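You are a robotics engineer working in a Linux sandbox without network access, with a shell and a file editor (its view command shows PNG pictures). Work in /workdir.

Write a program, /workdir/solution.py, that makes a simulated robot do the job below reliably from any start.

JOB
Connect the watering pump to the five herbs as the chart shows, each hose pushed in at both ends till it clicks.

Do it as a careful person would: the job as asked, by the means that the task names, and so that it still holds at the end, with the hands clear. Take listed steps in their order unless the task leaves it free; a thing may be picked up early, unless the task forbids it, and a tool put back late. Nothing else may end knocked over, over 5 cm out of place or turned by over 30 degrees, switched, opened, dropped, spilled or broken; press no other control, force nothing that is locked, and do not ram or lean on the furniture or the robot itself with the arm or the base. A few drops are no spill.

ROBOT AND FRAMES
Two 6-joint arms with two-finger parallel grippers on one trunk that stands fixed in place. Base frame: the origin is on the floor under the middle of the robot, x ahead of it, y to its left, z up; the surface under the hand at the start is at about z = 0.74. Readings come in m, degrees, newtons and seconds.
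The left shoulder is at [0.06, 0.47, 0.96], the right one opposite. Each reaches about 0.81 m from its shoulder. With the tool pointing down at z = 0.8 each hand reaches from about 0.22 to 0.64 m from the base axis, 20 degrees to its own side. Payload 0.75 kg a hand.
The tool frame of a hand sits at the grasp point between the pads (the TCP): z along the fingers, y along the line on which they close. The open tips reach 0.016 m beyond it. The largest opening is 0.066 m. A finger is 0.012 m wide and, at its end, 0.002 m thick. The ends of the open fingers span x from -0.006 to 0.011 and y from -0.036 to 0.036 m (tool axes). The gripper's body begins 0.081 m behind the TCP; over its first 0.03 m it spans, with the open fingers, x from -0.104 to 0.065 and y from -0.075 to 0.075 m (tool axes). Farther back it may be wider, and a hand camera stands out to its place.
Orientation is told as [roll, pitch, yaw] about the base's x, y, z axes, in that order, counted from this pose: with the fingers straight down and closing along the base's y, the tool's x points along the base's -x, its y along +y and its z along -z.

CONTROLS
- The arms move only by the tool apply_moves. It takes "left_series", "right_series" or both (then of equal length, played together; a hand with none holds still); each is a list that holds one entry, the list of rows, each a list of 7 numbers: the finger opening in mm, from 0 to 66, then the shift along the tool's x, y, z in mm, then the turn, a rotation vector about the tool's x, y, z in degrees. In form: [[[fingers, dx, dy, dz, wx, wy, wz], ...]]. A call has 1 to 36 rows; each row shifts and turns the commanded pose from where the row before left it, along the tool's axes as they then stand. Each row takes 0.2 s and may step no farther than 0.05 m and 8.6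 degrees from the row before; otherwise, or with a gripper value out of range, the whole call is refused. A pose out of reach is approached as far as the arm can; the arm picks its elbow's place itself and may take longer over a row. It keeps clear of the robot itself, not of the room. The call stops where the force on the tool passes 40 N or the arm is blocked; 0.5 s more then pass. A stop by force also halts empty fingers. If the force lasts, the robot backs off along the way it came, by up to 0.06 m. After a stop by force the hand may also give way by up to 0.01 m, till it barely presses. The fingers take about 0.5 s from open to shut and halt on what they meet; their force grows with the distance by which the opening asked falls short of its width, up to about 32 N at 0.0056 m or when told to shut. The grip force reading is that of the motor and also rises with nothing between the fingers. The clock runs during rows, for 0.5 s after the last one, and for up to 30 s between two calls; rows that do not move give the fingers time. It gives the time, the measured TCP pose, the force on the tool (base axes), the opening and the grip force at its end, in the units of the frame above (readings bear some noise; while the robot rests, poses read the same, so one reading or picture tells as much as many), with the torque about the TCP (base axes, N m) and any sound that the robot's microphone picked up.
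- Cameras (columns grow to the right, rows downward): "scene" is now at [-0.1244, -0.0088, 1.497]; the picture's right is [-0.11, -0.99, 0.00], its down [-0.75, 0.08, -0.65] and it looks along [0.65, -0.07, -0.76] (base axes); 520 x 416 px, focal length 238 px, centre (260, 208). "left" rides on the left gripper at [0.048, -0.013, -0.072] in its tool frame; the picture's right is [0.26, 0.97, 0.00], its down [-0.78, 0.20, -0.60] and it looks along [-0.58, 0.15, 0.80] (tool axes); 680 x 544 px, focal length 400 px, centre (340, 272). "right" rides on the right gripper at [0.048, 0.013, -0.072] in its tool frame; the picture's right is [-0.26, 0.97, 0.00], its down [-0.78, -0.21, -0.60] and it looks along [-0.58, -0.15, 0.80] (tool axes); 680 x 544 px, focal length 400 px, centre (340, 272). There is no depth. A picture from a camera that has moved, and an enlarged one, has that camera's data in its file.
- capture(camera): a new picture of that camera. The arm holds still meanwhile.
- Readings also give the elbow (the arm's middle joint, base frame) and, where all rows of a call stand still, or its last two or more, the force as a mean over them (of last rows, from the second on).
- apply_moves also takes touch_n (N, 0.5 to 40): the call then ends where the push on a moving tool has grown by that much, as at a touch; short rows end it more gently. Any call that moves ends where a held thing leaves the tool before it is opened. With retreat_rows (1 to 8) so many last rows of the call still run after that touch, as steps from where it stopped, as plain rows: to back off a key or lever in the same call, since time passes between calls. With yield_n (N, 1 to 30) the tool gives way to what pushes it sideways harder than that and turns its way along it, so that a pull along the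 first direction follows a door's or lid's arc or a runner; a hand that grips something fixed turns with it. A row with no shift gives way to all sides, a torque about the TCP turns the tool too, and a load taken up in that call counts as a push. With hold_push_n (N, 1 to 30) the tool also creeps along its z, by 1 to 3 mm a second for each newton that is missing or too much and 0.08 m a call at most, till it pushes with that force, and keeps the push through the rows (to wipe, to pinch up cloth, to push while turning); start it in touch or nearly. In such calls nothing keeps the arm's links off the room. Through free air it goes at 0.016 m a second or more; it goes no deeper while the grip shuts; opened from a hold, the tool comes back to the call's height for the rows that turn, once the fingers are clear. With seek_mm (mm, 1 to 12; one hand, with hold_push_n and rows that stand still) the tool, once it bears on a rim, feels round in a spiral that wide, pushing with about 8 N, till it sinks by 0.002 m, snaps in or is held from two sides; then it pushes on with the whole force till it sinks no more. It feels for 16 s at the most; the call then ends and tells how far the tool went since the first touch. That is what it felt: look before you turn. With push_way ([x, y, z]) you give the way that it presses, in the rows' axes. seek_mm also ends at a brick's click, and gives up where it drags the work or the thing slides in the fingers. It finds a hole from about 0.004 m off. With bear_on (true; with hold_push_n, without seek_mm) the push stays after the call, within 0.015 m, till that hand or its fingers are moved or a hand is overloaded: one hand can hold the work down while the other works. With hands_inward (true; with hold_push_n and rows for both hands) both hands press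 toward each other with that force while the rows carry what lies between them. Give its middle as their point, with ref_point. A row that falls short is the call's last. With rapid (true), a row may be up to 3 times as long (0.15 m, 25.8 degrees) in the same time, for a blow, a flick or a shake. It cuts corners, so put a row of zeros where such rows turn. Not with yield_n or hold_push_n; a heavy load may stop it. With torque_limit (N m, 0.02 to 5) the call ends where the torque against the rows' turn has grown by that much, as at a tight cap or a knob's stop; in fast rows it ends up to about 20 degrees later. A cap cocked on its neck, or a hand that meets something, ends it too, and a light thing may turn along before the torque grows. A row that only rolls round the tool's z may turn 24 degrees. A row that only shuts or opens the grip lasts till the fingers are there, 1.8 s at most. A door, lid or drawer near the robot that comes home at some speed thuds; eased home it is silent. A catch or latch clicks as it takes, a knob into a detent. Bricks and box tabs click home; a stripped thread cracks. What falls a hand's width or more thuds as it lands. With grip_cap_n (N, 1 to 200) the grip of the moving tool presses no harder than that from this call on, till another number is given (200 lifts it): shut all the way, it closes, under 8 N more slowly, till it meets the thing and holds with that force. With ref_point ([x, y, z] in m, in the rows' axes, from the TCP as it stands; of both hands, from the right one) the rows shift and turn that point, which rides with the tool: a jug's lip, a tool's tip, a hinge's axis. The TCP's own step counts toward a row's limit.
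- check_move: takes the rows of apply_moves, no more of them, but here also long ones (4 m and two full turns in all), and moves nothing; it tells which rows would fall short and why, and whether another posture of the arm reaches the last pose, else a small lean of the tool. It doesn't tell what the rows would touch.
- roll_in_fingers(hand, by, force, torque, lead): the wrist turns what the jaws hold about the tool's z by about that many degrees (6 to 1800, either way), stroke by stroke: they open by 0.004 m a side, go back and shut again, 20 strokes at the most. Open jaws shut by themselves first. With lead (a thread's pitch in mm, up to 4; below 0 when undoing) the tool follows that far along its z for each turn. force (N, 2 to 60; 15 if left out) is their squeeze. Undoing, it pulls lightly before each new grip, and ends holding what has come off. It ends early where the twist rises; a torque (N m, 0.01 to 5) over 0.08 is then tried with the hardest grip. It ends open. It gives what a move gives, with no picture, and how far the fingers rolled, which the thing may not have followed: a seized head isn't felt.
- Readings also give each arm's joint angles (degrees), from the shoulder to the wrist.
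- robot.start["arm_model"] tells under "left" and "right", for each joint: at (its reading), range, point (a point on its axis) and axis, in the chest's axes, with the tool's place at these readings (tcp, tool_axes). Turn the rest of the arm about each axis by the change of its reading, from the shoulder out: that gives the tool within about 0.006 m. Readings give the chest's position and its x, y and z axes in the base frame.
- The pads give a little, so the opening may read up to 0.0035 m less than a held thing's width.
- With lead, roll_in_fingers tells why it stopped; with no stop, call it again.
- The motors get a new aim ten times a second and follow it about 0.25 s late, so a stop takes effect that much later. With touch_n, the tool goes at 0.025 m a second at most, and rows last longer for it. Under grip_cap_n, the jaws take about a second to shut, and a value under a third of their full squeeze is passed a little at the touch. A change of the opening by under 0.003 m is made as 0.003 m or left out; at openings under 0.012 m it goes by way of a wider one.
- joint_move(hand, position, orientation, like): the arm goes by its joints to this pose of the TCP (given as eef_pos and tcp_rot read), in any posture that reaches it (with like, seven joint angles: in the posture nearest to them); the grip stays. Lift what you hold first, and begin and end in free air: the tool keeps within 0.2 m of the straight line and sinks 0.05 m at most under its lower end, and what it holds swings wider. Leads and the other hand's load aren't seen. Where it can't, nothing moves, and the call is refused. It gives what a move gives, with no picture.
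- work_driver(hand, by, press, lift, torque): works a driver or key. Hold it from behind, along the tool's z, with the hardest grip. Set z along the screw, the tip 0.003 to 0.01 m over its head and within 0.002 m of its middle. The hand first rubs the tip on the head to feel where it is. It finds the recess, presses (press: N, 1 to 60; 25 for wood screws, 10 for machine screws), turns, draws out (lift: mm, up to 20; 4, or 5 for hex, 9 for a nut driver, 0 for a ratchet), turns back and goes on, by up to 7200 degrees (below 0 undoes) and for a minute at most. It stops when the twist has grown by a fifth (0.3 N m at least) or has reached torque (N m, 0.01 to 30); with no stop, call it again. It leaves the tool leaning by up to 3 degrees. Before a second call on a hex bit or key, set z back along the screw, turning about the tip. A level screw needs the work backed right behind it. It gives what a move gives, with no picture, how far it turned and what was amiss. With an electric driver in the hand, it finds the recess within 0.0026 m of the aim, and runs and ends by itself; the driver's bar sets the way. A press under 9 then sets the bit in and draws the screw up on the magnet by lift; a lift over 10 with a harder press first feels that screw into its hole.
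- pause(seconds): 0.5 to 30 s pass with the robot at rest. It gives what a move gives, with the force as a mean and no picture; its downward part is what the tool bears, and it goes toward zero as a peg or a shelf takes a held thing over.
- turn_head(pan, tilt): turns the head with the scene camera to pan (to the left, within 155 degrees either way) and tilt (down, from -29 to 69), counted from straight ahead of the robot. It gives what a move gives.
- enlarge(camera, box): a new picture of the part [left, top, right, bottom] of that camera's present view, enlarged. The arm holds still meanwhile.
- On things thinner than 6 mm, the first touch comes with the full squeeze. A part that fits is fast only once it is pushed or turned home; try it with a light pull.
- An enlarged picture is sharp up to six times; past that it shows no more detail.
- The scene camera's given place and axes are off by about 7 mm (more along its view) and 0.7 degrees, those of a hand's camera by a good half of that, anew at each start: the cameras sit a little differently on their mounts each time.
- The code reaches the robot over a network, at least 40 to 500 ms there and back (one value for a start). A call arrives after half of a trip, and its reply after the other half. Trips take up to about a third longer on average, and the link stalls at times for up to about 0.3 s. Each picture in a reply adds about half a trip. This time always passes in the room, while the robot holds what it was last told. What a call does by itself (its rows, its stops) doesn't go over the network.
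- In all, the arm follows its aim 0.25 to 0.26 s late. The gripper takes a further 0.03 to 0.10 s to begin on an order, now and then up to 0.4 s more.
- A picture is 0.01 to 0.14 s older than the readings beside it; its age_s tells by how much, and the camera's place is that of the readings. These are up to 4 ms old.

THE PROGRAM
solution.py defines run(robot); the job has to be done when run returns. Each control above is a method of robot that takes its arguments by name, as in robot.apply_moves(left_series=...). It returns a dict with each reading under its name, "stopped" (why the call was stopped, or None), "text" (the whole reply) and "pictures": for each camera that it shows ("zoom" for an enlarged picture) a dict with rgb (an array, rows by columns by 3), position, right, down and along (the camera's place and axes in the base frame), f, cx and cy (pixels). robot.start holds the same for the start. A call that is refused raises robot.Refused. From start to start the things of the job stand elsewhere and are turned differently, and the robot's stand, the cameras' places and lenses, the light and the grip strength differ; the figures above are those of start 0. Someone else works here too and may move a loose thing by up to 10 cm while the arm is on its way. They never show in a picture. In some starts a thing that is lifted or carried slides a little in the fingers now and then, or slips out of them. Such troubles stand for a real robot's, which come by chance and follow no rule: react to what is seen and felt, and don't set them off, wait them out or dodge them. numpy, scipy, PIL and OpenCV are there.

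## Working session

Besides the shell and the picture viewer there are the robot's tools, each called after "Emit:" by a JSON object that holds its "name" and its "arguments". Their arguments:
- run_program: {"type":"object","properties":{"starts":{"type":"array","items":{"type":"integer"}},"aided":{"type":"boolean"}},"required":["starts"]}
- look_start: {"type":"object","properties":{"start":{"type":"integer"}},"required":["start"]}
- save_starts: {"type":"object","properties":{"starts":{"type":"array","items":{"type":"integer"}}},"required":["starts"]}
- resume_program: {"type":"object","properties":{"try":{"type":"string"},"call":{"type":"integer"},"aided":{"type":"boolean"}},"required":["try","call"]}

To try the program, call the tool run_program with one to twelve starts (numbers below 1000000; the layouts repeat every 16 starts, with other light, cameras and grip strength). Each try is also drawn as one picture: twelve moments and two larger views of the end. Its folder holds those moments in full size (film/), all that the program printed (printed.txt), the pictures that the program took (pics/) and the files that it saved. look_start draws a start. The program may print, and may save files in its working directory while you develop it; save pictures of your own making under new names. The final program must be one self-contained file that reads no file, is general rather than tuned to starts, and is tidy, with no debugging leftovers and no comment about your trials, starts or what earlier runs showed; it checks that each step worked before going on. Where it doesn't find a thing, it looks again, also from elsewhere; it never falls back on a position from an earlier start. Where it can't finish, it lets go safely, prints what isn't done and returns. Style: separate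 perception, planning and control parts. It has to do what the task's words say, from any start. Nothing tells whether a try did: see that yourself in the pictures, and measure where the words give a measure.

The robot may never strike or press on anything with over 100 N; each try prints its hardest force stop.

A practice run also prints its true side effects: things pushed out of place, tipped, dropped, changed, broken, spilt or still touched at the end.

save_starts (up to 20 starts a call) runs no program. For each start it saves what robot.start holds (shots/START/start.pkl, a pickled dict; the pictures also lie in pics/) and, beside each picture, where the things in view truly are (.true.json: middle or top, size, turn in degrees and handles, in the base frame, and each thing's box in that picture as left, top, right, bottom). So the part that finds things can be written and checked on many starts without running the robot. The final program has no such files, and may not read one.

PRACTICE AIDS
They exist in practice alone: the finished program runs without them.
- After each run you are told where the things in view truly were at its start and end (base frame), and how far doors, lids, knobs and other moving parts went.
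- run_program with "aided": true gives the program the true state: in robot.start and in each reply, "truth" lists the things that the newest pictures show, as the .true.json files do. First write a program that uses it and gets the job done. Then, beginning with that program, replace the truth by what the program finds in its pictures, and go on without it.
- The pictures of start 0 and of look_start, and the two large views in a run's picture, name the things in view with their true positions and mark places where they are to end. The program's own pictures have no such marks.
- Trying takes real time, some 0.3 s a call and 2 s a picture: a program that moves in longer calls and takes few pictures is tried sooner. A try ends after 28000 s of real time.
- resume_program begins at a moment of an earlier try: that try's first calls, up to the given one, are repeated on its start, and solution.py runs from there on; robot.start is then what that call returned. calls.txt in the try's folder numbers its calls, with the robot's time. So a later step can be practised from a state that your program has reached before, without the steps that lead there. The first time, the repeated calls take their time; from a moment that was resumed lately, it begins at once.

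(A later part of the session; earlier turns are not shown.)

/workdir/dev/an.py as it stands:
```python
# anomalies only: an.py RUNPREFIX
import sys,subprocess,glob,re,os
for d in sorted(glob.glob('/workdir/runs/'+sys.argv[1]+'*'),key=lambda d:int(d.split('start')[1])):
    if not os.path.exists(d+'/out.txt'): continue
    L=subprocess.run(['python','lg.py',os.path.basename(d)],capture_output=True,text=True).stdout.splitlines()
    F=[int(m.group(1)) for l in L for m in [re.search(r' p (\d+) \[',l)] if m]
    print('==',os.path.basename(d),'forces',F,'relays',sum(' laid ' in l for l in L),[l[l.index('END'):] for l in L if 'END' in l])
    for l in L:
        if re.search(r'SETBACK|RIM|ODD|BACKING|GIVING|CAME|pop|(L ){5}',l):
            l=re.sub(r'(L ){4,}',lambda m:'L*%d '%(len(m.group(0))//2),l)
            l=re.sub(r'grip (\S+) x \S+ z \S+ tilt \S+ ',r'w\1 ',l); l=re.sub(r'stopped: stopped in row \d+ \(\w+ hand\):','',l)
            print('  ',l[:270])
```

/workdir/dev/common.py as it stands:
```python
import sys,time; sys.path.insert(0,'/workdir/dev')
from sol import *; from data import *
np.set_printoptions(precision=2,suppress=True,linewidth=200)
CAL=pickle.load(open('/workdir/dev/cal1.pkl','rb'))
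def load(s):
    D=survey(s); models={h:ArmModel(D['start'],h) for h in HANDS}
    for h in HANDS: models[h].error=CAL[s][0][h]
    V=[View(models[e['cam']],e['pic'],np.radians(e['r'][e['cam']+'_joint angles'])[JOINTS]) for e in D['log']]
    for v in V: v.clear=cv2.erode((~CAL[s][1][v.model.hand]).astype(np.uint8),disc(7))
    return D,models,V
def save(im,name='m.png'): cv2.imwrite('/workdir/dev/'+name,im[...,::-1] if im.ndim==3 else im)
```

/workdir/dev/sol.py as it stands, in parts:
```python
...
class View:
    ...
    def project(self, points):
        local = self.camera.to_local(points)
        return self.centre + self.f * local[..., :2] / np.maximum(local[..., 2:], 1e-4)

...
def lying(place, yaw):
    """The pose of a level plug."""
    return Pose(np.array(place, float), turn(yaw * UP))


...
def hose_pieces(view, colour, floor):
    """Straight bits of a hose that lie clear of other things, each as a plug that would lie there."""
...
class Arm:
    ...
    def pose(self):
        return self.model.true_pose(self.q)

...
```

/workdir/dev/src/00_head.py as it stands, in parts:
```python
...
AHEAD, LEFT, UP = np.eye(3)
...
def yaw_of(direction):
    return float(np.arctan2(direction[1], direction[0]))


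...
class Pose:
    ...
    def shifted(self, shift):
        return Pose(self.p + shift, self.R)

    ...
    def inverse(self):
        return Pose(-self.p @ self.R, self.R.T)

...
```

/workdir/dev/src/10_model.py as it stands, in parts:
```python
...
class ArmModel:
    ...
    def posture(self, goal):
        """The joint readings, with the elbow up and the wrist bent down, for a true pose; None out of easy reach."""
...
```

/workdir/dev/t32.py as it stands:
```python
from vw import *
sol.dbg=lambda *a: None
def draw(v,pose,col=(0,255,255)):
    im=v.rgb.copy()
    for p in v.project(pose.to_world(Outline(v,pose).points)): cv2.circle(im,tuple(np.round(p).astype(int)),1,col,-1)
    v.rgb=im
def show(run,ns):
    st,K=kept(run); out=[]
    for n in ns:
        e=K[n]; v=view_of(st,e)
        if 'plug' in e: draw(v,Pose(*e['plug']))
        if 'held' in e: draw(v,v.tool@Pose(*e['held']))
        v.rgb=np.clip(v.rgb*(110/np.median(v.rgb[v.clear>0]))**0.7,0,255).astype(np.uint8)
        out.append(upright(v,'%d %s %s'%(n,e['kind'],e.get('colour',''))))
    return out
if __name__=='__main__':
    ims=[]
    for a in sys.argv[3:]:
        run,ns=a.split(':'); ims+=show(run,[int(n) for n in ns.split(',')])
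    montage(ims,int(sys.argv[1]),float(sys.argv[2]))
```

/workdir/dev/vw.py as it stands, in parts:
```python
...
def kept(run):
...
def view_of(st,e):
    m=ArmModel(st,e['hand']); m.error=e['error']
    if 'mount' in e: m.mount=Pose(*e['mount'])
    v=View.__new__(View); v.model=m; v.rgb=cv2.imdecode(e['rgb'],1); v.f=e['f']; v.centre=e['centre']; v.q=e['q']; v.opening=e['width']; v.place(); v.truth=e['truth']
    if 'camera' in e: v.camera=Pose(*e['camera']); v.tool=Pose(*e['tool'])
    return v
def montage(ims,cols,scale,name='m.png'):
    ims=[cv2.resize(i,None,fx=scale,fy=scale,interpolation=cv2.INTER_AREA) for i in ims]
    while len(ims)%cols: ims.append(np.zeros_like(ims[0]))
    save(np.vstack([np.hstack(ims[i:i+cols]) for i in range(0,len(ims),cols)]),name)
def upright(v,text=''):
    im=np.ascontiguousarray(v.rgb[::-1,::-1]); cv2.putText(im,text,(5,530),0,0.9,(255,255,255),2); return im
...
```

```bash
cd /workdir/dev; python an.py 030
```

```text
== 030_start3 forces [23, 16, 23, 23, 23, 20, 20, 23, 16, 20] relays 3 ['END 780.7 0']
   w0.016 roll 0 cost 0.0 RIM e[5 -0.8 -2] S254.4 snap p 16 [14.7 -0.8 -2] h(2.5 18.6 31.0 q0.25 #25) DONE black t 261.2
    SETBACK the right hand does not get down there
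   w0.0148 roll -16 cost 1.0 RIM e[4 -0.3 -0.8] S485.9 snap p 20 [12.4 -0.5 -1] h(2.9 11.8 28.4 q0.25 #54) DONE yellow t 492.8
   w0.0156 roll 16 cost 3.0 RIM e[3.6 0.5 -0.6] S706.7 snap p 16 [11.6 -0 -1.1] h(4.3 14.2 28.9 q0.21 #82) DONE blue t 713.9
== 030_start8 forces [11, 20, 16, 11, 20, 20, 20, 23, 23, 23] relays 2 ['END 1139.8 0']
    SETBACK the left arm  the force on the tool passed its limit at 42 N (the readings are from 
    BACKING the left arm  the force on the tool passed its limit at 40 N (the readings are from 
    BACKING the left arm  the force on the tool passed its limit at 41 N (the readings are from 
    BACKING the left arm  the force on the tool passed its limit at 41 N (the readings are from 
    BACKING the left arm  the force on the tool passed its limit at 41 N (the readings are from 
   w0.0156 roll 0 cost 0.0 RIM e[7.4 -0.4 -0.6] S564.5 snap p 20 [14 -0 -1] h(1.9 17.1 27.5 q0.23 #46) DONE yellow t 571.9
   L*4 PLAN t636.5 green y-24 (519,174) None  SETBACK the green plug cannot be reached
    SETBACK the green hose cannot be reached
   L PLAN t645.7 green y-24 (518,174) None  SETBACK the green plug cannot be reached
    SETBACK the green hose cannot be reached
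   L PLAN t653.7 green y-24 (518,174) None  SETBACK the green plug cannot be reached
    SETBACK the green hose cannot be reached
   L PLAN t661.9 green y-24 (519,174) None  SETBACK the green plug cannot be reached
   L PLAN t666.0 green y-24 (519,174) None  SETBACK the green plug cannot be reached
   L PLAN t863.8 green y-24 (510,173) None  SETBACK the green plug cannot be reached
    SETBACK the left hand does not get down there
   L PLAN t892.1 green y-24 (511,173) None  SETBACK the green plug cannot be reached
    SETBACK the left hand does not get down there
   L PLAN t922.4 green y-24 (511,173) None  SETBACK the green plug cannot be reached
   L PLAN t958.9 green y-24 (450,103) None  SETBACK the green plug cannot be reached
   L PLAN t964.3 green y-24 (450,103) None  SETBACK the green plug cannot be reached
   w0.0174  SETBACK the fingers did not close on the green plug alone
   w0.0151  SETBACK the left arm  the force on the tool passed its limit at 40 N (the readings are from 
    BACKING the left arm  the force on the tool passed its limit at 46 N (the readings are from 
    BACKING the left arm  the force on the tool passed its limit at 44 N (the readings are from 
== 030_start9 forces [29, 23, 16, 20, 23, 16, 23, 20, 11, 20] relays 5 ['END 914.6 0']
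   w0.0164  SETBACK the fingers did not close on the green plug alone
   w0.0148 roll 8 cost 1.3 RIM e[6.5 0.6 -0.8] S726.0 snap p 11 [12.9 1.2 -0.6] h(5.9 8.8 27.8 q0.33 #76) DONE blue t 733.5
    SETBACK the left hand does not get down there
== 030_start10 forces [32, 16, 11, 16, 16, 16, 20, 16, 11, 23, 26, 16] relays 2 ['END 743.3 0']
   w0.0154 roll 8 cost 1.0 e[6 -0.7 -0] p 32 [9.8 0.3 -0.9] h(2.7 14.1 27.2 q0.26 #11) SETBACK the right arm  the force on the tool passed its limit at 40 N (the readings are fro
   w0.0157 roll -16 cost 5.1 e[4.6 0.2 -0.1] p 23 [10.6 0.4 -0.7] h(4.2 15.2 27.4 q0.24 #70) SETBACK the left arm  the force on the tool passed its limit at 40 N (the readings are from 
== 030_start12 forces [16, 23, 11, 20, 23, 16, 11, 20, 23] relays 3 ['END 1049.9 1']
   L*6 PLAN t168.1 red y73 (469,48) None  SETBACK the red plug cannot be reached
    SETBACK the red hose cannot be reached
   L PLAN t179.0 red y73 (469,48) None  SETBACK the red plug cannot be reached
    SETBACK the red hose cannot be reached
   L PLAN t188.6 red y73 (468,48) None  SETBACK the red plug cannot be reached
    SETBACK the red hose cannot be reached
   L PLAN t198.3 red y73 (469,48) None  SETBACK the red plug cannot be reached
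    SETBACK the fingers did not close on the red hose alone
    SETBACK the blue plug does not lie where it lay
    SETBACK the blue plug does not lie where it lay
    SETBACK the blue plug does not lie where it lay
   L PLAN t821.4 red y73 (462,36) None  SETBACK the red plug cannot be reached
    SETBACK the red hose cannot be reached
   L PLAN t843.5 red y73 (463,36) None  SETBACK the red plug cannot be reached
    SETBACK the red hose cannot be reached
   L PLAN t865.5 red y73 (463,36) None  SETBACK the red plug cannot be reached
    SETBACK the red hose cannot be reached
   L PLAN t887.5 red y73 (463,36) None  SETBACK the red plug cannot be reached
   L PLAN t891.4 red y73 (463,36) None  SETBACK the red plug cannot be reached
    SETBACK the red hose cannot be reached
   L PLAN t913.4 red y73 (463,36) None  SETBACK the red plug cannot be reached
    SETBACK the red hose cannot be reached
   L PLAN t935.8 red y73 (463,36) None  SETBACK the red plug cannot be reached
    SETBACK the red hose cannot be reached
   L PLAN t958.4 red y73 (463,36) None  SETBACK the red plug cannot be reached
   L PLAN t962.3 red y73 (463,36) None  SETBACK the red plug cannot be reached
    SETBACK the red hose cannot be reached
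   L PLAN t984.8 red y73 (463,36) None  SETBACK the red plug cannot be reached
    SETBACK the red hose cannot be reached
   L PLAN t1006.9 red y73 (463,36) None  SETBACK the red plug cannot be reached
    SETBACK the red hose cannot be reached
   L PLAN t1028.9 red y73 (463,36) None  SETBACK the red plug cannot be reached
== 030_start13 forces [16, 16, 16, 35, 29, 16, 23, 35, 16, 23, 32, 23, 20] relays 2 ['END 902.7 0']
    SETBACK the right hand does not get down there
   w0.0151 roll 0 cost 1.5 h(9.0 11.9 27.1 q0.35 #24) SETBACK the right arm  the held thing left the tool; the commanded pose is now the measured
   w0.0155 roll -16 cost 0.9 RIM e[5.3 -0.2 -0.1] p 35 [13 -0.9 0.3] IS green [-1.5 0 0] q 0.92 h(1.7 17.6 26.0 q0.23 #38) refit col 0.77 edge 0.25
   w0.0155 roll 0 cost 0.0 e[4 -0.2 -0.5] p 32 [11.4 -0.4 0.1] h(3.1 15.4 22.9 q0.24 #82) SETBACK the right arm  the force on the tool passed its limit at 40 N (the readings are fro
== 030_start14 forces [16, 23, 11, 20, 35, 16, 16, 20, 16, 16] relays 3 ['END 1059.8 0']
   w0.0147 roll -16 cost 3.0 RIM e[5.8 0 -0.3] S227.7 snap p 16 [12.7 0.4 -0.3] h(3.8 11.8 28.6 q0.32 #13) DONE green t 236.0
    SETBACK the right hand does not get down there
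    BACKING the right arm  the held thing left the tool; the commanded pose is now the measured
    BACKING the right arm  the held thing left the tool; the commanded pose is now the measured
    SETBACK the right hand does not get down there
    BACKING the right arm  the held thing left the tool; the commanded pose is now the measured
    SETBACK the right arm  the held thing left the tool; the commanded pose is now the measured
== 030_start15 forces [11, 26, 20, 16, 23, 20, 26, 16, 16, 16] relays 5 ['END 768.0 0']
```

```bash
cd /workdir/dev; sed -i "s/^\(.*\)'glide'/\1'glide'/" lg.py; cat lg.py | head -40; grep -E "PLAN|laid|^locate|DONE" /workdir/runs/030_start12/out.txt | head -16 | cut -c1-200
```

```text
# compact log: lg.py run [from_line]
import sys,re,glob
d=glob.glob('/workdir/runs/'+sys.argv[1])[0]
t0=float(sys.argv[2]) if len(sys.argv)>2 else 0; t1=float(sys.argv[3]) if len(sys.argv)>3 else 1e9
cur=[];t=0;last='';checks=0
def out(l):
    if t0<=t<=t1: print(l)
L=[l for l in open(d+'/out.txt').read().splitlines() if 'joints allow' not in l and 'stops so far' not in l]
for i,l in enumerate(L):
    l=re.sub(r' +',' ',l.strip()).replace('[ ','[').replace(' ]',']').replace('. ',' ').replace('.]',']')
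    k=l.split(' ')[0]
    m=re.search(r' t ([\d.]+)$',l)
    if m and k in('PLAN','DONE'): t=float(m.group(1))
    if k.startswith(('left_','right_')) or k in('likeness','slack','glide','sight','down','pick','relaxed','chest','head'): continue
    if k=='check': checks+=1; continue
    if k=='locate': cur.append('L'); continue
    if k=='held': m=re.match(r'held x (\S+) z (\S+) tilt (\S+) q (\S+).*#(\d+)',l); last='h(%s %s %s q%s #%s)'%m.groups(); continue
    if k=='enter': cur=[c for c in cur if not c.startswith('e[')]+['e'+l[6:l.index(']')+1]]; continue
    if k=='push': cur=[c for c in cur if not c.startswith('p ')]+['p '+l[5:l.index(']')+1]]; continue
    if k=='PLAN':
        m=re.match(r"PLAN (\w+) \[(\S+) (\S+) \S+\] \[(\S+) (\S+) (\S+)\] (.*) t (\S+)",l); g=m.group(7)
        if g!='None': g=re.sub(r"Grasp\(hand='(.)\w+', tilt_deg=(\S+), roll_deg=(\S+), backward=(.)\w+.*",r'\1 \2/\3 \4',g)
        cur.append('%s t%s %s y%d (%d,%d) %s%s'%('PLAN',m.group(8),m.group(1),float(m.group(3)),float(m.group(4)),float(m.group(5)),g,' checks%d'%checks if checks else '')); checks=0; continue
    if k in('grip','roll','RIM','SOUND','STOP','in','ODD'):
        cur.append(l[:60].replace('heard: ','').replace('SOUND ','S').replace('in socket','IS')); continue
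    out(' '.join(cur+[last,l[:130]])); cur=[]; last=''
out(' '.join(cur))
locate red [ 450.4 -299.   748. ] [('red', 450, -298, 0.89), ('yel', 312, -218, 0.78), ('bla', 414, -253, 0.6)]
PLAN red [ 476.8 -194.1  780. ] [ 450.6 -298.6  748. ] Grasp(hand='right', tilt_deg=0, roll_deg=32, backward=False, along=0.0, depth=0.0055) t 101.4
laid [ 379.  -323.7  749.1]
locate red [447.  254.6 748. ] [('gre', 426, 115, 0.83)]
locate red [447.  254.6 748. ] []
locate red [447.  254.6 748. ] [('gre', 425, 115, 0.73)]
locate red [406.9 225.  740. ] [('bla', 316, 292, 0.57)]
locate red [406.9 375.  740. ] [('bla', 316, 292, 0.49)]
locate red [406.9  75.  740. ] [('red', 469, 48, 0.74), ('blu', 234, 107, 0.56), ('gre', 425, 115, 0.72)]
PLAN red [476.9  73.  780. ] [469.   48.2 748. ] None t 168.1
locate red [469.   48.2 748. ] [('red', 469, 48, 0.84), ('gre', 425, 115, 0.79)]
PLAN red [476.9  73.  780. ] [469.  48. 748.] None t 179.0
locate red [469.  48. 748.] [('red', 468, 48, 0.83), ('gre', 425, 115, 0.73)]
PLAN red [476.9  73.  780. ] [468.4  48.  748. ] None t 188.6
locate red [468.4  48.  748. ] [('red', 469, 48, 0.83), ('gre', 425, 115, 0.76)]
PLAN red [476.9  73.  780. ] [469.   48.4 748. ] None t 198.3
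```

```bash
cd /workdir/dev; sed -n 4,22p /workdir/runs/030_start12/out.txt | cut -c1-200; ls /workdir/runs/030_start12/film; sed -n 66,84p /workdir/runs/030_start12/calls.txt | tr '\n' ';'; python t32.py 3 0.7 030_start12:2,3,4,5,6,11
```

```text
likeness [[99, 28, 11, -10, -8], [25, 99, 58, -11, 1], [1, 61, 99, 16, 45], [-10, 3, 47, -1, 99], [0, -9, 13, 98, -8]]
likeness [[2, 52, 97, -12, 5], [95, 10, 5, -7, 12], [7, 2, 6, 14, 94], [2, -5, -7, 96, 8], [8, 99, 51, -5, 0]]
chart 1 {'red': (0, 2), 'blue': (1, 0), 'yellow': (2, 4), 'green': (4, 3), 'black': (3, 1)}
locate red [ 450.4 -299.   748. ] [('red', 450, -298, 0.89), ('yel', 312, -218, 0.78), ('bla', 414, -253, 0.6)]
PLAN red [ 476.8 -194.1  780. ] [ 450.6 -298.6  748. ] Grasp(hand='right', tilt_deg=0, roll_deg=32, backward=False, along=0.0, depth=0.0055) t 101.4
refit col 0.93 edge 0.27
pick sees [ 0.  -0.6  0. ] | truth-est [ 2.4 -1.8  0. ] tilt 90 #3
refit col 0.85 edge 0.23
pick sees [0.4 0.4 0. ] | truth-est [ 2.  -2.2  0. ] tilt 90 #4
down [0.1 0.7 1.3]
grip 0.0152 x 2.3 z 12.8 tilt -0.0
held x 3.8 z 14.1 tilt -5.2 q 0.24 w 0.0152 | truth-est [ 2.4 -1.8 -0.2] tilt 90 #5
laid [ 379.  -323.7  749.1]
locate red [447.  254.6 748. ] [('gre', 426, 115, 0.83)]
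locate red [447.  254.6 748. ] []
locate red [447.  254.6 748. ] [('gre', 425, 115, 0.73)]
locate red [406.9 225.  740. ] [('bla', 316, 292, 0.57)]
locate red [406.9 375.  740. ] [('bla', 316, 292, 0.49)]
locate red [406.9  75.  740. ] [('red', 469, 48, 0.74), ('blu', 234, 107, 0.56), ('gre', 425, 115, 0.72)]
00_0s.png
01_35s.png
02_97s.png
03_133s.png
04_187s.png
05_261s.png
06_361s.png
07_496s.png
08_682s.png
09_798s.png
10_936s.png
11_1050s.png
66 115.1 s apply_moves;67 116.1 s apply_moves;68 117.1 s apply_moves;69 118.7 s apply_moves;70 119.7 s apply_moves;71 121.3 s apply_moves;72 122.7 s apply_moves;73 124.5 s apply_moves;74 124.5 s capture;75 132.7 s apply_moves;76 140.5 s apply_moves;77 143.1 s apply_moves;78 144.9 s apply_moves;79 146.1 s apply_moves;80 147.5 s apply_moves;81 148.9 s apply_moves;82 150.5 s apply_moves;83 154.0 s apply_moves;84 156.2 s apply_moves;
```

View /workdir/dev/m.png

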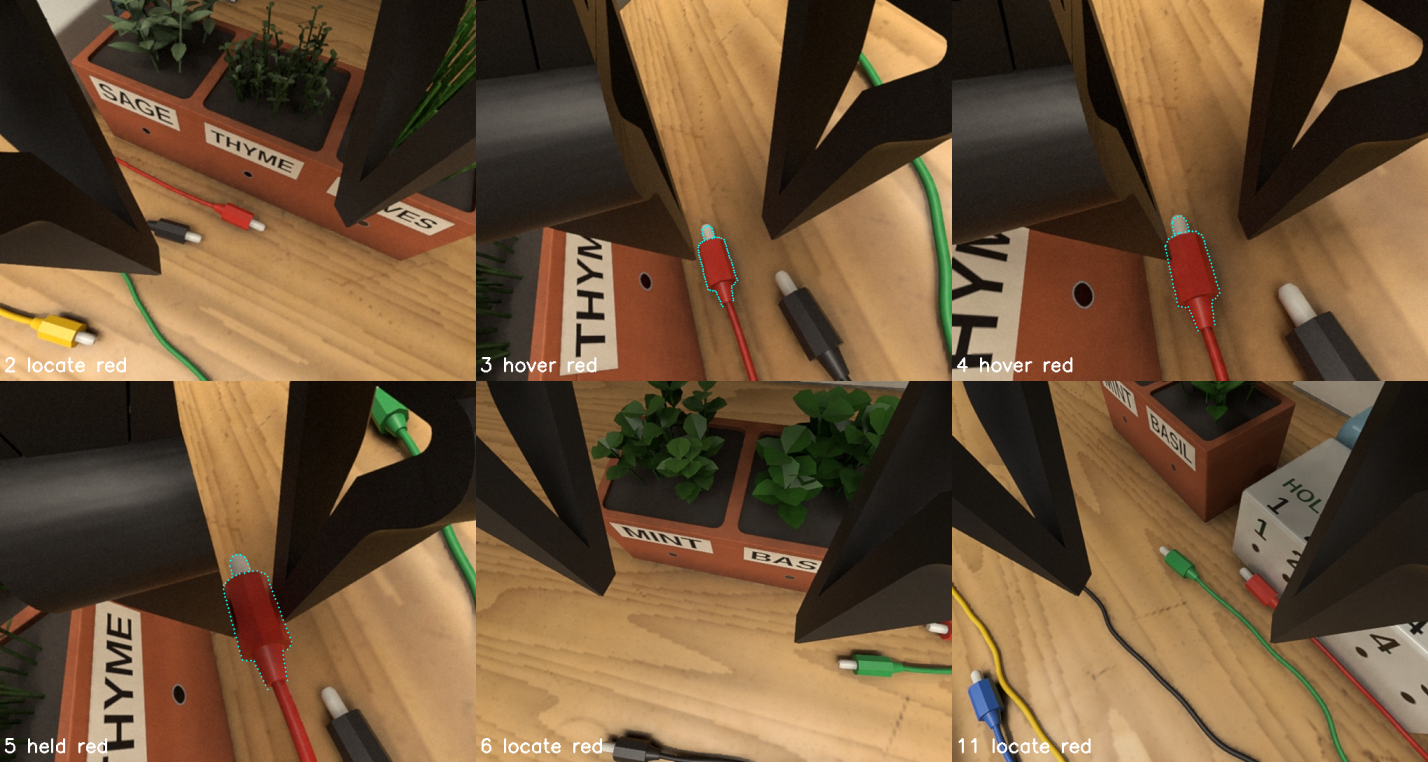

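```bash
cd /workdir/dev; cat > t39.py <<'E'
from vw import *
sol.dbg=lambda *a: None
st,K=kept('030_start12'); e=K[5]; v=view_of(st,e); m=v.model
print(np.degrees(m.limits).round(), np.degrees(v.q).round())
held=Pose(*e['held']); P=v.tool@held
for yaw in (0,25,-25,50,-50):
    tool=lying([0.38,-0.324,0.749],yaw_of(P.R[:,0])+np.radians(yaw))@held.inverse()
    for dz in (0,0.06,0.09,0.12):
        q=m.posture(tool.shifted(dz*UP)); print(yaw,dz,None if q is None else np.degrees(q).round(),end=' | ')
    print()
E
python t39.py
```

```text
[[-175.  175.]
 [-104.   70.]
 [   2.  178.]
 [-175.  175.]
 [-105.  126.]
 [-175.  175.]] [  35.   14.  133.  -75.   19. -164.]
0 0 [ 22.  24. 122.   7.  32. 109.] | 0 0.06 [ 22.  15. 121.   5.  43. 112.] | 0 0.09 [ 22.  11. 119.   5.  48. 113.] | 0 0.12 [ 22.   7. 117.   4.  54. 113.] | 
25 0 [ 21.  25. 120.   7.  36.  84.] | 25 0.06 [ 21.  16. 118.   6.  46.  86.] | 25 0.09 [ 21.  12. 117.   5.  51.  87.] | 25 0.12 [ 21.   9. 115.   4.  57.  88.] | 
-25 0 [ 23.  23. 124.   5.  29. 137.] | -25 0.06 [ 23.  14. 122.   4.  40. 139.] | -25 0.09 [ 23.  10. 121.   3.  46. 140.] | -25 0.12 [ 23.   6. 119.   3.  52. 140.] | 
50 0 [ 22.  26. 117.   6.  39.  61.] | 50 0.06 [ 22.  18. 116.   4.  49.  63.] | 50 0.09 [ 22.  14. 115.   4.  54.  63.] | 50 0.12 [ 22.  10. 113.   4.  60.  64.] | 
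-50 0 [ 24.  23. 125.   1.  28. 167.] | -50 0.06 [ 24.  13. 123.   0.  39. 168.] | -50 0.09 [ 24.   9. 122.   0.  44. 168.] | -50 0.12 [ 24.   5. 120.  -0.  50. 169.] | 
```

```bash
cd /workdir/dev; python lg.py 030_start8 0 640 | sed -E 's/refit col [0-9.]+ edge [0-9.]+//' | grep -v '^ *$' | cut -c1-190 | sed -n 1,60p
```

```text
 calibration 0.44 sockets 5 4
 calibration 0.47 sockets 5 5
 chart 3 {'red': (0, 2), 'blue': (1, 0), 'yellow': (2, 4), 'green': (4, 3), 'black': (3, 1)}
L PLAN t210.1 black y242 (460,150) l 12/-22 T  
grip 0.0156 x 4.2 z 13.4 tilt -168.0 roll -32 cost inf h(3.3 15.2 -168.0 q0.32 #7) laid [378 176.8 747.9]
L PLAN t243.6 black y242 (376,177) l 27/0 F  
grip 0.0148 x 4.1 z 11.0 tilt 27.0 roll 8 cost 0.2 e[6.6 -0.1 -0.3] S276.2 snap p 11 [12.5 -0 -0.3] h(3.2 12.1 27.7 q0.35 #13) DONE black t 283.4
L PLAN t290.6 black y11 (388,-232) r 27/0 F  
grip 0.0148 x 3.4 z 11.1 tilt 27.0 roll 8 cost 1.7 e[4.5 -0.2 -0.5] S326.9 snap p 20 [13.3 -0.5 -0.6] h(2.6 12.4 28.1 q0.36 #19) DONE black t 334.4
L PLAN t342.8 red y119 (432,256) l 27/-18 F  
 SETBACK the left arm stopped: stopped in row 2 (left hand): the force on the tool passed its limit at 42 N (the readings are from 
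 BACKING the left arm stopped: stopped in row 3 (left hand): the force on the tool passed its limit at 40 N (the readings are from 
 BACKING the left arm stopped: stopped in row 2 (left hand): the force on the tool passed its limit at 41 N (the readings are from 
 BACKING the left arm stopped: stopped in row 3 (left hand): the force on the tool passed its limit at 41 N (the readings are from 
 BACKING the left arm stopped: stopped in row 3 (left hand): the force on the tool passed its limit at 41 N (the readings are from 
L PLAN t370.1 red y119 (432,256) l 25/-22 T  
grip 0.0156 x 1.7 z 16.8 tilt -155.0 roll -32 cost inf h(2.7 17.9 -148.4 q0.22 #26) laid [355.3 198.3 749.5]
L PLAN t409.9 red y119 (351,199) l 27/0 F  
grip 0.0148 x 5.0 z 11.1 tilt 27.0 roll 0 cost 0.5 e[5.4 0.3 -0.4] S443.8 snap p 16 [11.4 0.2 -0.7] h(5.1 10.2 30.4 q0.33 #32) DONE red t 451.2
L PLAN t458.4 red y-147 (351,-350) r 27/0 F  
grip 0.0148 x 3.8 z 10.9 tilt 27.0 roll 0 cost 0.0 e[6.3 -0.2 -0.3] S493.1 snap p 11 [11.9 -0.3 -0.2] h(4.0 11.0 28.2 q0.30 #38) DONE red t 500.3
L PLAN t507.4 yellow y47 (432,339) l 27/-18 F  
grip 0.0156 x 2.1 z 14.7 tilt 27.0 roll 0 cost 0.0 RIM e[7.4 -0.4 -0.6] S564.5 snap p 20 [14 -0 -1] h(1.9 17.1 27.5 q0.23 #46) DONE yellow t 571.9
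L PLAN t579.7 yellow y-347 (317,-205) r 27/0 F  
grip 0.0156 x 3.5 z 11.6 tilt 27.0 roll -8 cost 0.9 e[5.7 0.1 -0.6] S616.4 snap p 20 [14.2 -0.5 -0.6] h(3.8 12.1 28.7 q0.21 #52) DONE yellow t 623.7
L L L L PLAN t636.5 green y-24 (519,174) None  SETBACK the green plug cannot be reached
 SETBACK the green hose cannot be reached
```

```bash
cd /workdir/dev; grep -E "^locate" /workdir/runs/030_start8/out.txt | cut -c1-200 | head -14; python t32.py 4 0.55 030_start8:21,22,23,24,25,26,39,56
```

```text
locate black [460.6 150.6 748. ] [('yel', 432, 342, 0.49), ('yel', 432, 342, 0.49), ('gre', 380, 291, 0.89), ('gre', 380, 291, 0.89), ('bla', 460, 150, 0.54)]
locate black [378.  176.8 748. ] [('red', 432, 256, 0.92), ('bla', 376, 177, 0.58)]
locate black [ 402.4 -264.9  740. ] [('red', 351, -291, 0.83), ('blu', 322, -399, 0.63), ('yel', 315, -197, 0.7), ('bla', 388, -232, 0.64)]
locate red [432. 256. 748.] [('red', 432, 256, 0.8), ('gre', 380, 291, 0.87)]
locate red [432.2 253.8 748. ] [('red', 432, 256, 0.75), ('gre', 380, 292, 0.85)]
locate red [355.3 198.3 748. ] [('red', 351, 199, 0.89), ('gre', 380, 292, 0.49)]
locate red [ 351.6 -291.6  748. ] [('red', 351, -350, 0.63), ('yel', 314, -199, 0.58), ('gre', 254, -281, 0.67)]
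locate yellow [432.  342.6 748. ] [('yel', 432, 339, 0.7)]
locate yellow [ 314.4 -199.2  748. ] [('yel', 317, -205, 0.53), ('gre', 254, -281, 0.79)]
locate green [380.6 292.4 748. ] [('bla', 612, 419, 0.5)]
locate green [380.6 292.4 748. ] [('bla', 625, 453, 0.53)]
locate green [380.6 292.4 748. ] []
locate green [405.7 225.  740. ] [('gre', 519, 174, 0.72)]
locate green [519.4 174.  748. ] [('gre', 519, 174, 0.8), ('gre', 518, 174, 0.8)]
```

View /workdir/dev/m.png

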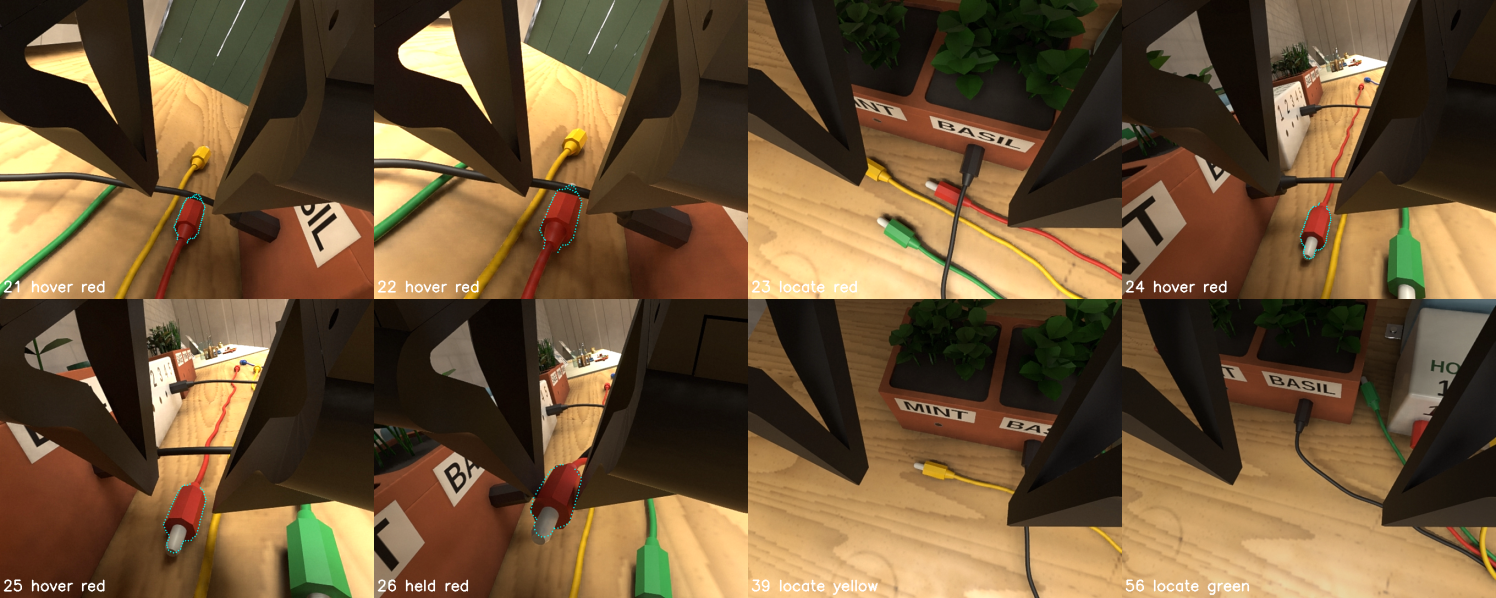

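```bash
cd /workdir/dev; cat > ctx.py <<'E'
# ctx.py RUN PATTERN before after [max]
import sys,re,glob
L=[re.sub(r' +',' ',l.strip()) for l in open(glob.glob('/workdir/runs/'+sys.argv[1])[0]+'/out.txt') if not l.startswith(('refit','  glide','likeness'))]
L=[re.sub(r"Grasp\(hand='(.)\w+', tilt_deg=(\S+), roll_deg=(\S+), backward=(.)\w+.*?\)",r'\1 \2/\3 \4',l).replace('truth-est','te') for l in L]
a,b=int(sys.argv[3]),int(sys.argv[4]); keep=set()
hits=[i for i,l in enumerate(L) if re.search(sys.argv[2],l)][:int(sys.argv[5]) if len(sys.argv)>5 else 99]
for i in hits: keep|=set(range(max(0,i-a),min(len(L),i+b+1)))
for i in sorted(keep): print(('' if i-1 in keep else '--\n')+L[i][:150])
E
python ctx.py 030_start14 "SETBACK|BACKING" 4 1; python ctx.py 030_start10 SETBACK 5 1; python ctx.py 030_start13 "SETBACK|push 35" 5 2
```

```text
--
PLAN black [526.1 17.7 780. ] [ 450. -265.6 748. ] r 27/0 F t 655.8
pick sees [-0.5 0.2 0. ] | te [ 2.5 -3.6 0. ] tilt 90 #53
pick sees [0.5 0. 0. ] | te [ 2.1 -4.6 0. ] tilt 90 #54
down [-1.5 -5. 7.5]
SETBACK the right hand does not get down there
BACKING the right arm stopped: stopped in row 4 (right hand): the held thing left the tool; the commanded pose is now the measured one
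BACKING the right arm stopped: stopped in row 6 (right hand): the held thing left the tool; the commanded pose is now the measured one
locate black [ 449.9 -265.4 748. ] [('bla', 457, -271, 0.61)]
PLAN black [526.1 17.7 780. ] [ 457.4 -271.4 748. ] r 27/10 F t 699.8
pick sees [-0.1 -0.3 0. ] | te [ 2.7 -3.3 0. ] tilt 90 #56
pick sees [-0.1 0.1 0. ] | te [ 2.8 -3.4 0. ] tilt 90 #57
down [-2.9 -3.5 4.7]
SETBACK the right hand does not get down there
BACKING the right arm stopped: stopped in row 3 (right hand): the held thing left the tool; the commanded pose is now the measured one
locate black [ 457.2 -271.6 748. ] [('bla', 462, -273, 0.61)]
PLAN black [526.1 17.7 780. ] [ 462.6 -273. 748. ] r 27/18 F t 734.2
pick sees [0.2 0.1 0. ] | te [ 2.2 -4.1 0. ] tilt 90 #59
pick sees [-0.2 -0.1 0. ] | te [ 2.3 -4. 0. ] tilt 90 #60
down [-1.2 -2.2 1.4]
SETBACK the right arm stopped: stopped in row 2 (right hand): the held thing left the tool; the commanded pose is now the measured one
TUG black [ 462.7 -273. 748. ] [ 448. -220. 748.] [-111.7 42.2 0. ] r 12/-12 F 765.5
--
push 20 [ 9.4 -0.1 -0.9] [-23.3, -6.3, 2.6]
push 23 [ 9.5 0. -0.9] [-28.9, -13.6, 0.7]
push 26 [ 9.6 0.1 -0.9] [-31.4, -18.5, -1.4]
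push 29 [ 9.7 0. -1. ] [-26.6, -11.3, -1.6]
push 32 [ 9.8 0.3 -0.9] [-32.1, -16.4, -1.7]
SETBACK the right arm stopped: stopped in row 3 (right hand): the force on the tool passed its limit at 40 N (the readings are from after the stop); t
in socket yellow [-3. 0. 0.] q 0.71
--
push 5 [ 8.2 -0.1 -0.4] [-17.4, 17.1, 4.6]
push 11 [ 8.8 0.1 -0.4] [-16.1, 5.8, 4.6]
push 16 [10.3 0.4 -0.8] [-15.3, -1.4, 4.0]
push 20 [10.4 0.4 -0.8] [-21.8, 10.1, 3.4]
push 23 [10.6 0.4 -0.7] [-21.1, 7.3, 1.2]
SETBACK the left arm stopped: stopped in row 3 (left hand): the force on the tool passed its limit at 40 N (the readings are from after the stop); the
in socket green [-2.5 0. 0. ] q 0.91
--
locate green [354. 75.6 748. ] [('red', 285, 247, 0.89), ('red', 285, 247, 0.89), ('gre', 354, 83, 0.75), ('gre', 354, 81, 0.56)]
PLAN green [ 478.7 -177.6 780. ] [354. 83.2 748. ] r 27/0 F t 240.8
pick sees [0. 0. 0.] | te [-2. 5.8 0. ] tilt 89 #19
pick sees [0.4 0.4 0. ] | te [-2.4 5.4 0. ] tilt 89 #20
down [2.4 3.7 1.5]
SETBACK the right hand does not get down there
locate green [354.4 83.6 748. ] [('red', 285, 247, 0.9), ('red', 285, 247, 0.9), ('gre', 366, 82, 0.75)]
PLAN green [ 478.7 -177.6 780. ] [366. 82.4 748. ] r 27/0 F t 271.8
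--
pick sees [-0.2 0.3 0. ] | te [-1.8 6. 0. ] tilt 89 #23
down [ 3.1 -0.1 1.1]
grip 0.0151 x 9.9 z 11.6 tilt 27.0
held x 9.0 z 11.9 tilt 27.1 q 0.35 w 0.0158 | te [-0.7 5.3 -0.2] tilt 89 #24
roll 0 cost 1.5
SETBACK the right arm stopped: stopped in row 4 (right hand): the held thing left the tool; the commanded pose is now the measured one
locate green [330.5 27.1 748. ] [('red', 285, 246, 0.69), ('red', 285, 247, 0.7), ('blu', 198, 86, 0.77), ('blu', 198, 86, 0.77), ('yel', 220, 41, 0.7
PLAN green [ 478.7 -177.6 780. ] [349. 58. 748.] r 27/0 F t 309.3
--
push 20 [10.4 -0.7 -0.4] [-24.6, 0.7, 2.4]
push 23 [10.8 -0.8 -0.3] [-28.3, -0.5, 1.6]
push 26 [11.2 -1. -0.1] [-29.2, 2.0, 0.9]
push 29 [11.4 -0.8 -0.2] [-33.8, -1.4, -0.2]
push 32 [11.5 -1. -0.2] [-35.8, -1.8, -0.5]
push 35 [13. -0.9 0.3] [-34.3, -0.2, -2.1]
relaxed [12.7 -0.9 0.1] [-0.2, 0.5, -0.7]
in socket green [-1.5 0. 0. ] q 0.92
--
push 20 [ 9.9 -0.7 -0.2] [-24.2, -5.3, 1.2]
push 23 [ 9.9 -0.8 -0.2] [-26.2, -5.2, -0.1]
push 26 [10.1 -0.7 -0.2] [-29.4, -9.4, -1.4]
push 29 [10.3 -0.7 -0.1] [-31.8, -10.4, -2.5]
push 32 [10.7 -0.5 0.1] [-31.0, -9.9, -3.9]
push 35 [10.9 -0.4 0.1] [-34.8, -13.9, -3.6]
relaxed [10.4 0.1 -0.2] [1.3, 0.8, -1.0]
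in socket yellow [-3. 1. 0.] q 0.67
--
push 20 [ 9. -0.5 -0.7] [-26.6, -10.7, 2.3]
push 23 [ 9.4 -0.4 -0.6] [-27.3, -9.8, 0.6]
push 26 [ 9.6 -0.4 -0.6] [-27.9, -10.2, 1.3]
push 29 [ 9.8 -0.3 -0.5] [-28.9, -10.1, 0.4]
push 32 [11.4 -0.4 0.1] [-29.9, -11.5, -0.4]
SETBACK the right arm stopped: stopped in row 3 (right hand): the force on the tool passed its limit at 40 N (the readings are from after the stop); t
in socket blue [-1.5 -1. 0. ] q 0.90
pick sees [ 0.6 -0.6 0. ] | te [-0.2 6.1 1. ] tilt 88 #84
```

```bash
cd /workdir/dev; cat > t40.py <<'E'
from vw import *
sol.dbg=lambda *a: None
ims=[]
for run,sel in (('030_start8',(0,1,12)),('030_start12',(0,9,16))):
    st,K=kept(run); E=[e for e in K.values() if e['kind']=='tug']
    for i in sel:
        e=E[i]; v=view_of(st,e); P=hose_pieces(v,e['colour'],lambda p:p[...,0]>0.17)
        im=np.clip(v.rgb*(110/np.median(v.rgb[v.clear>0]))**0.7,0,255).astype(np.uint8)
        for p in P: cv2.circle(im,tuple(np.round(v.project(p.pose.p-0.005*UP)).astype(int)),5,(0,255,255),2)
        v.rgb=im; ims.append(upright(v,'%s %d'%(run[4:],e['n'])))
montage(ims,3,0.7)
E
python t40.py; grep TUG /workdir/runs/030_start{8,12}/out.txt | cut -c15-170
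```

```text
030_start8/out.txt:TUG green [ 254.4 -281.   748. ] [ 260. -226.  748.] [67.3 43.6  0. ] Grasp(hand='right', tilt_deg=12, roll_deg=12, backward=False, along
030_start8/out.txt:TUG green [510.6 173.  748. ] [422.  94. 748.] [-143.7  -39.7    0. ] Grasp(hand='left', tilt_deg=12, roll_deg=-12, backward=False, along
030_start8/out.txt:TUG green [511.6 173.  748. ] [422.  94. 748.] [-144.1  -39.6    0. ] Grasp(hand='left', tilt_deg=12, roll_deg=-12, backward=True, along=
030_start8/out.txt:TUG green [511. 173. 748.] [426. 100. 748.] [-144.   -37.8    0. ] Grasp(hand='left', tilt_deg=12, roll_deg=-12, backward=False, along=0.
030_start8/out.txt:TUG green [450.6 103.4 748. ] [406. 104. 748.] [-123.3  -10.7    0. ] Grasp(hand='left', tilt_deg=12, roll_deg=0, backward=False, along=0
030_start12/out.txt:TUG red [ 379.  -323.7  748. ] [ 394. -362.  748.] [-55.9 -37.5   0. ] Grasp(hand='right', tilt_deg=12, roll_deg=0, backward=False, alon
030_start12/out.txt:TUG blue [232.1 178.7 748. ] [308.  -6. 748.] [ 45.8 -73.9   0. ] Grasp(hand='right', tilt_deg=12, roll_deg=0, backward=False, along=0.0Traceback (most recent call last):
  File "/workdir/dev/t40.py", line 7, in <module>
    e=E[i]; v=view_of(st,e); P=hose_pieces(v,e['colour'],lambda p:p[...,0]>0.17)
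      ~^^^
IndexError: list index out of range
```

View /workdir/dev/m.png

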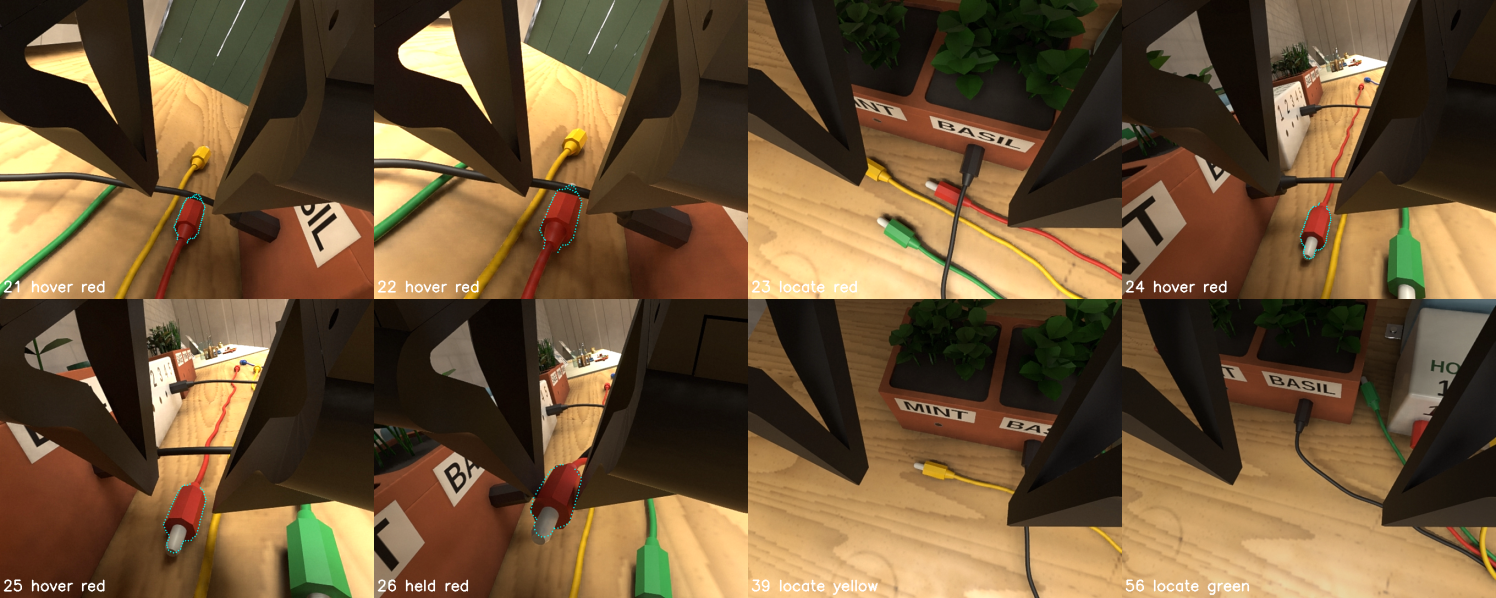

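```bash
cd /workdir/dev; sed -i 's/e=E\[i\]/e=E[min(i,len(E)-1)]/; s/(0,1,12)/(0,1,8)/' t40.py; python t40.py
```

```text
(no output)
```

View /workdir/dev/m.png

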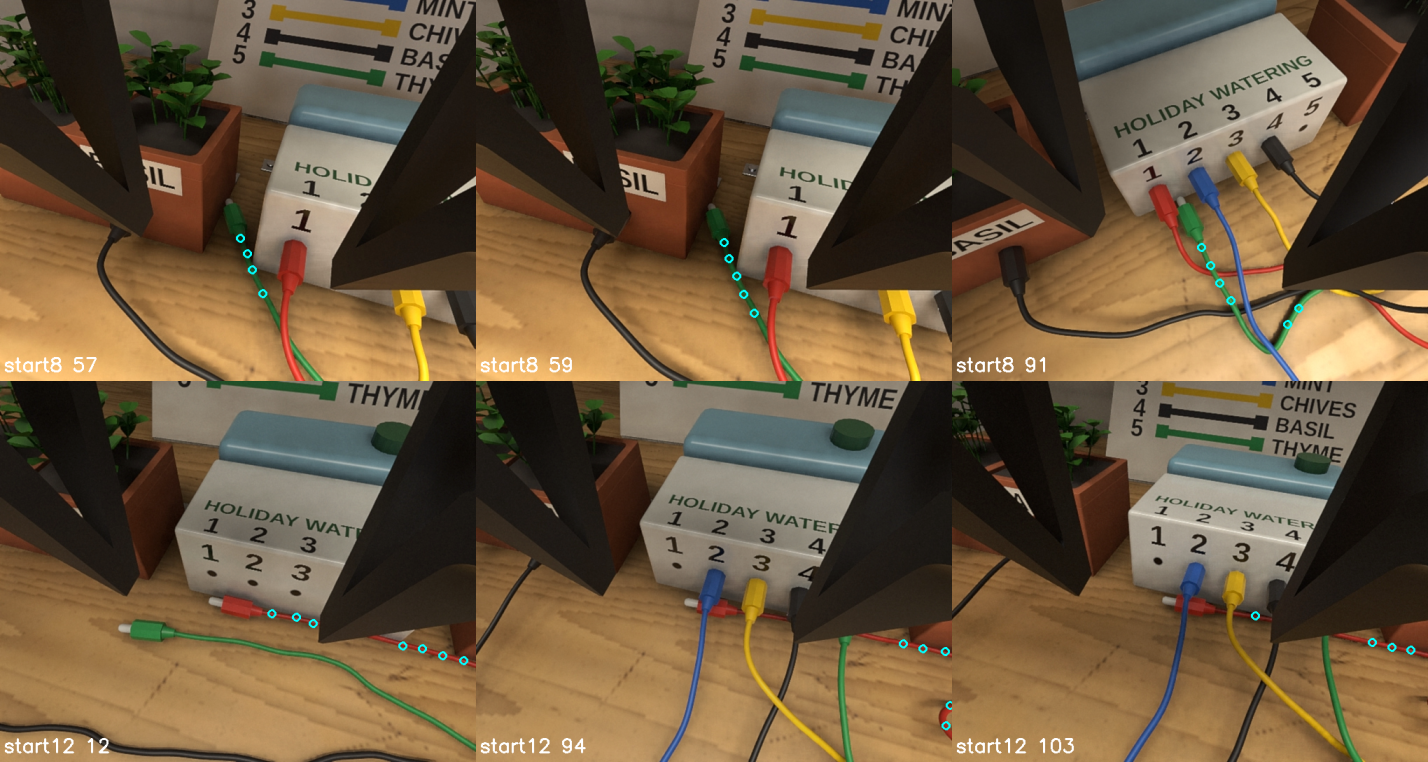

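```bash
cd /workdir/dev; python ctx.py 030_start12 "does not lie" 3 0 2; python ctx.py 030_start9 "SETBACK" 5 0;  python ctx.py 030_start3 "SETBACK" 4 0
```

```text
--
locate blue [234.6 108. 748. ] [('red', 462, 36, 0.76), ('blu', 232, 178, 0.77)]
PLAN blue [476.7 295.8 780. ] [232. 178.4 748. ] l 25/0 T t 650.4
pick sees None | te [ 4. -0.4 0. ] tilt 90 #75
SETBACK the blue plug does not lie where it lay
locate blue [232. 178.4 748. ] [('blu', 232, 178, 0.84)]
PLAN blue [476.7 295.8 780. ] [232. 178.6 748. ] l 25/0 T t 671.3
pick sees None | te [ 4. -0.6 0. ] tilt 90 #77
SETBACK the blue plug does not lie where it lay
--
PLAN green [475.3 -66.2 780. ] [405. 228.6 748. ] l 27/0 F t 368.2
pick sees [ 0. -0.6 0. ] | te [10. -3. 0.] tilt 90 #34
pick sees [0.6 0.2 0. ] | te [ 9.4 -3.2 0. ] tilt 90 #35
down [-1.1 1.2 4.2]
grip 0.0164 x 4.3 z 15.0 tilt 27.0
SETBACK the fingers did not close on the green plug alone
--
locate blue [ 281. -102.2 748. ] [('blu', 282, -105, 0.81)]
PLAN blue [473.3 41.6 780. ] [ 282.6 -106. 748. ] l 27/0 F t 777.8
pick sees [ 0.6 -6. 0. ] | te [2.8 3. 5. ] tilt 93 #82
pick sees [-0.5 1.9 0. ] | te [3.3 1.1 5. ] tilt 93 #83
down [ 4.6 -0.2 1.1]
SETBACK the left hand does not get down there
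--
PLAN red [ 478.9 -196.9 780. ] [ 345.4 -369.6 748. ] r 27/0 F t 265.9
pick sees [0.6 0.4 0. ] | te [ 1. -0.8 0. ] tilt 90 #27
pick sees [ 0. -0.6 0. ] | te [ 1. -0.2 0. ] tilt 90 #28
down [-2.8 -6.3 1.8]
SETBACK the right hand does not get down there
```

```bash
cd /workdir/dev; grep -B1 "pick sees None" /workdir/runs/030_start12/out.txt | grep refit;  python t32.py 3 0.7 030_start12:74,75 030_start9:35,36,83 030_start3:28
```

```text
refit col 0.54 edge 0.27
refit col 0.58 edge 0.27
refit col 0.57 edge 0.26
```

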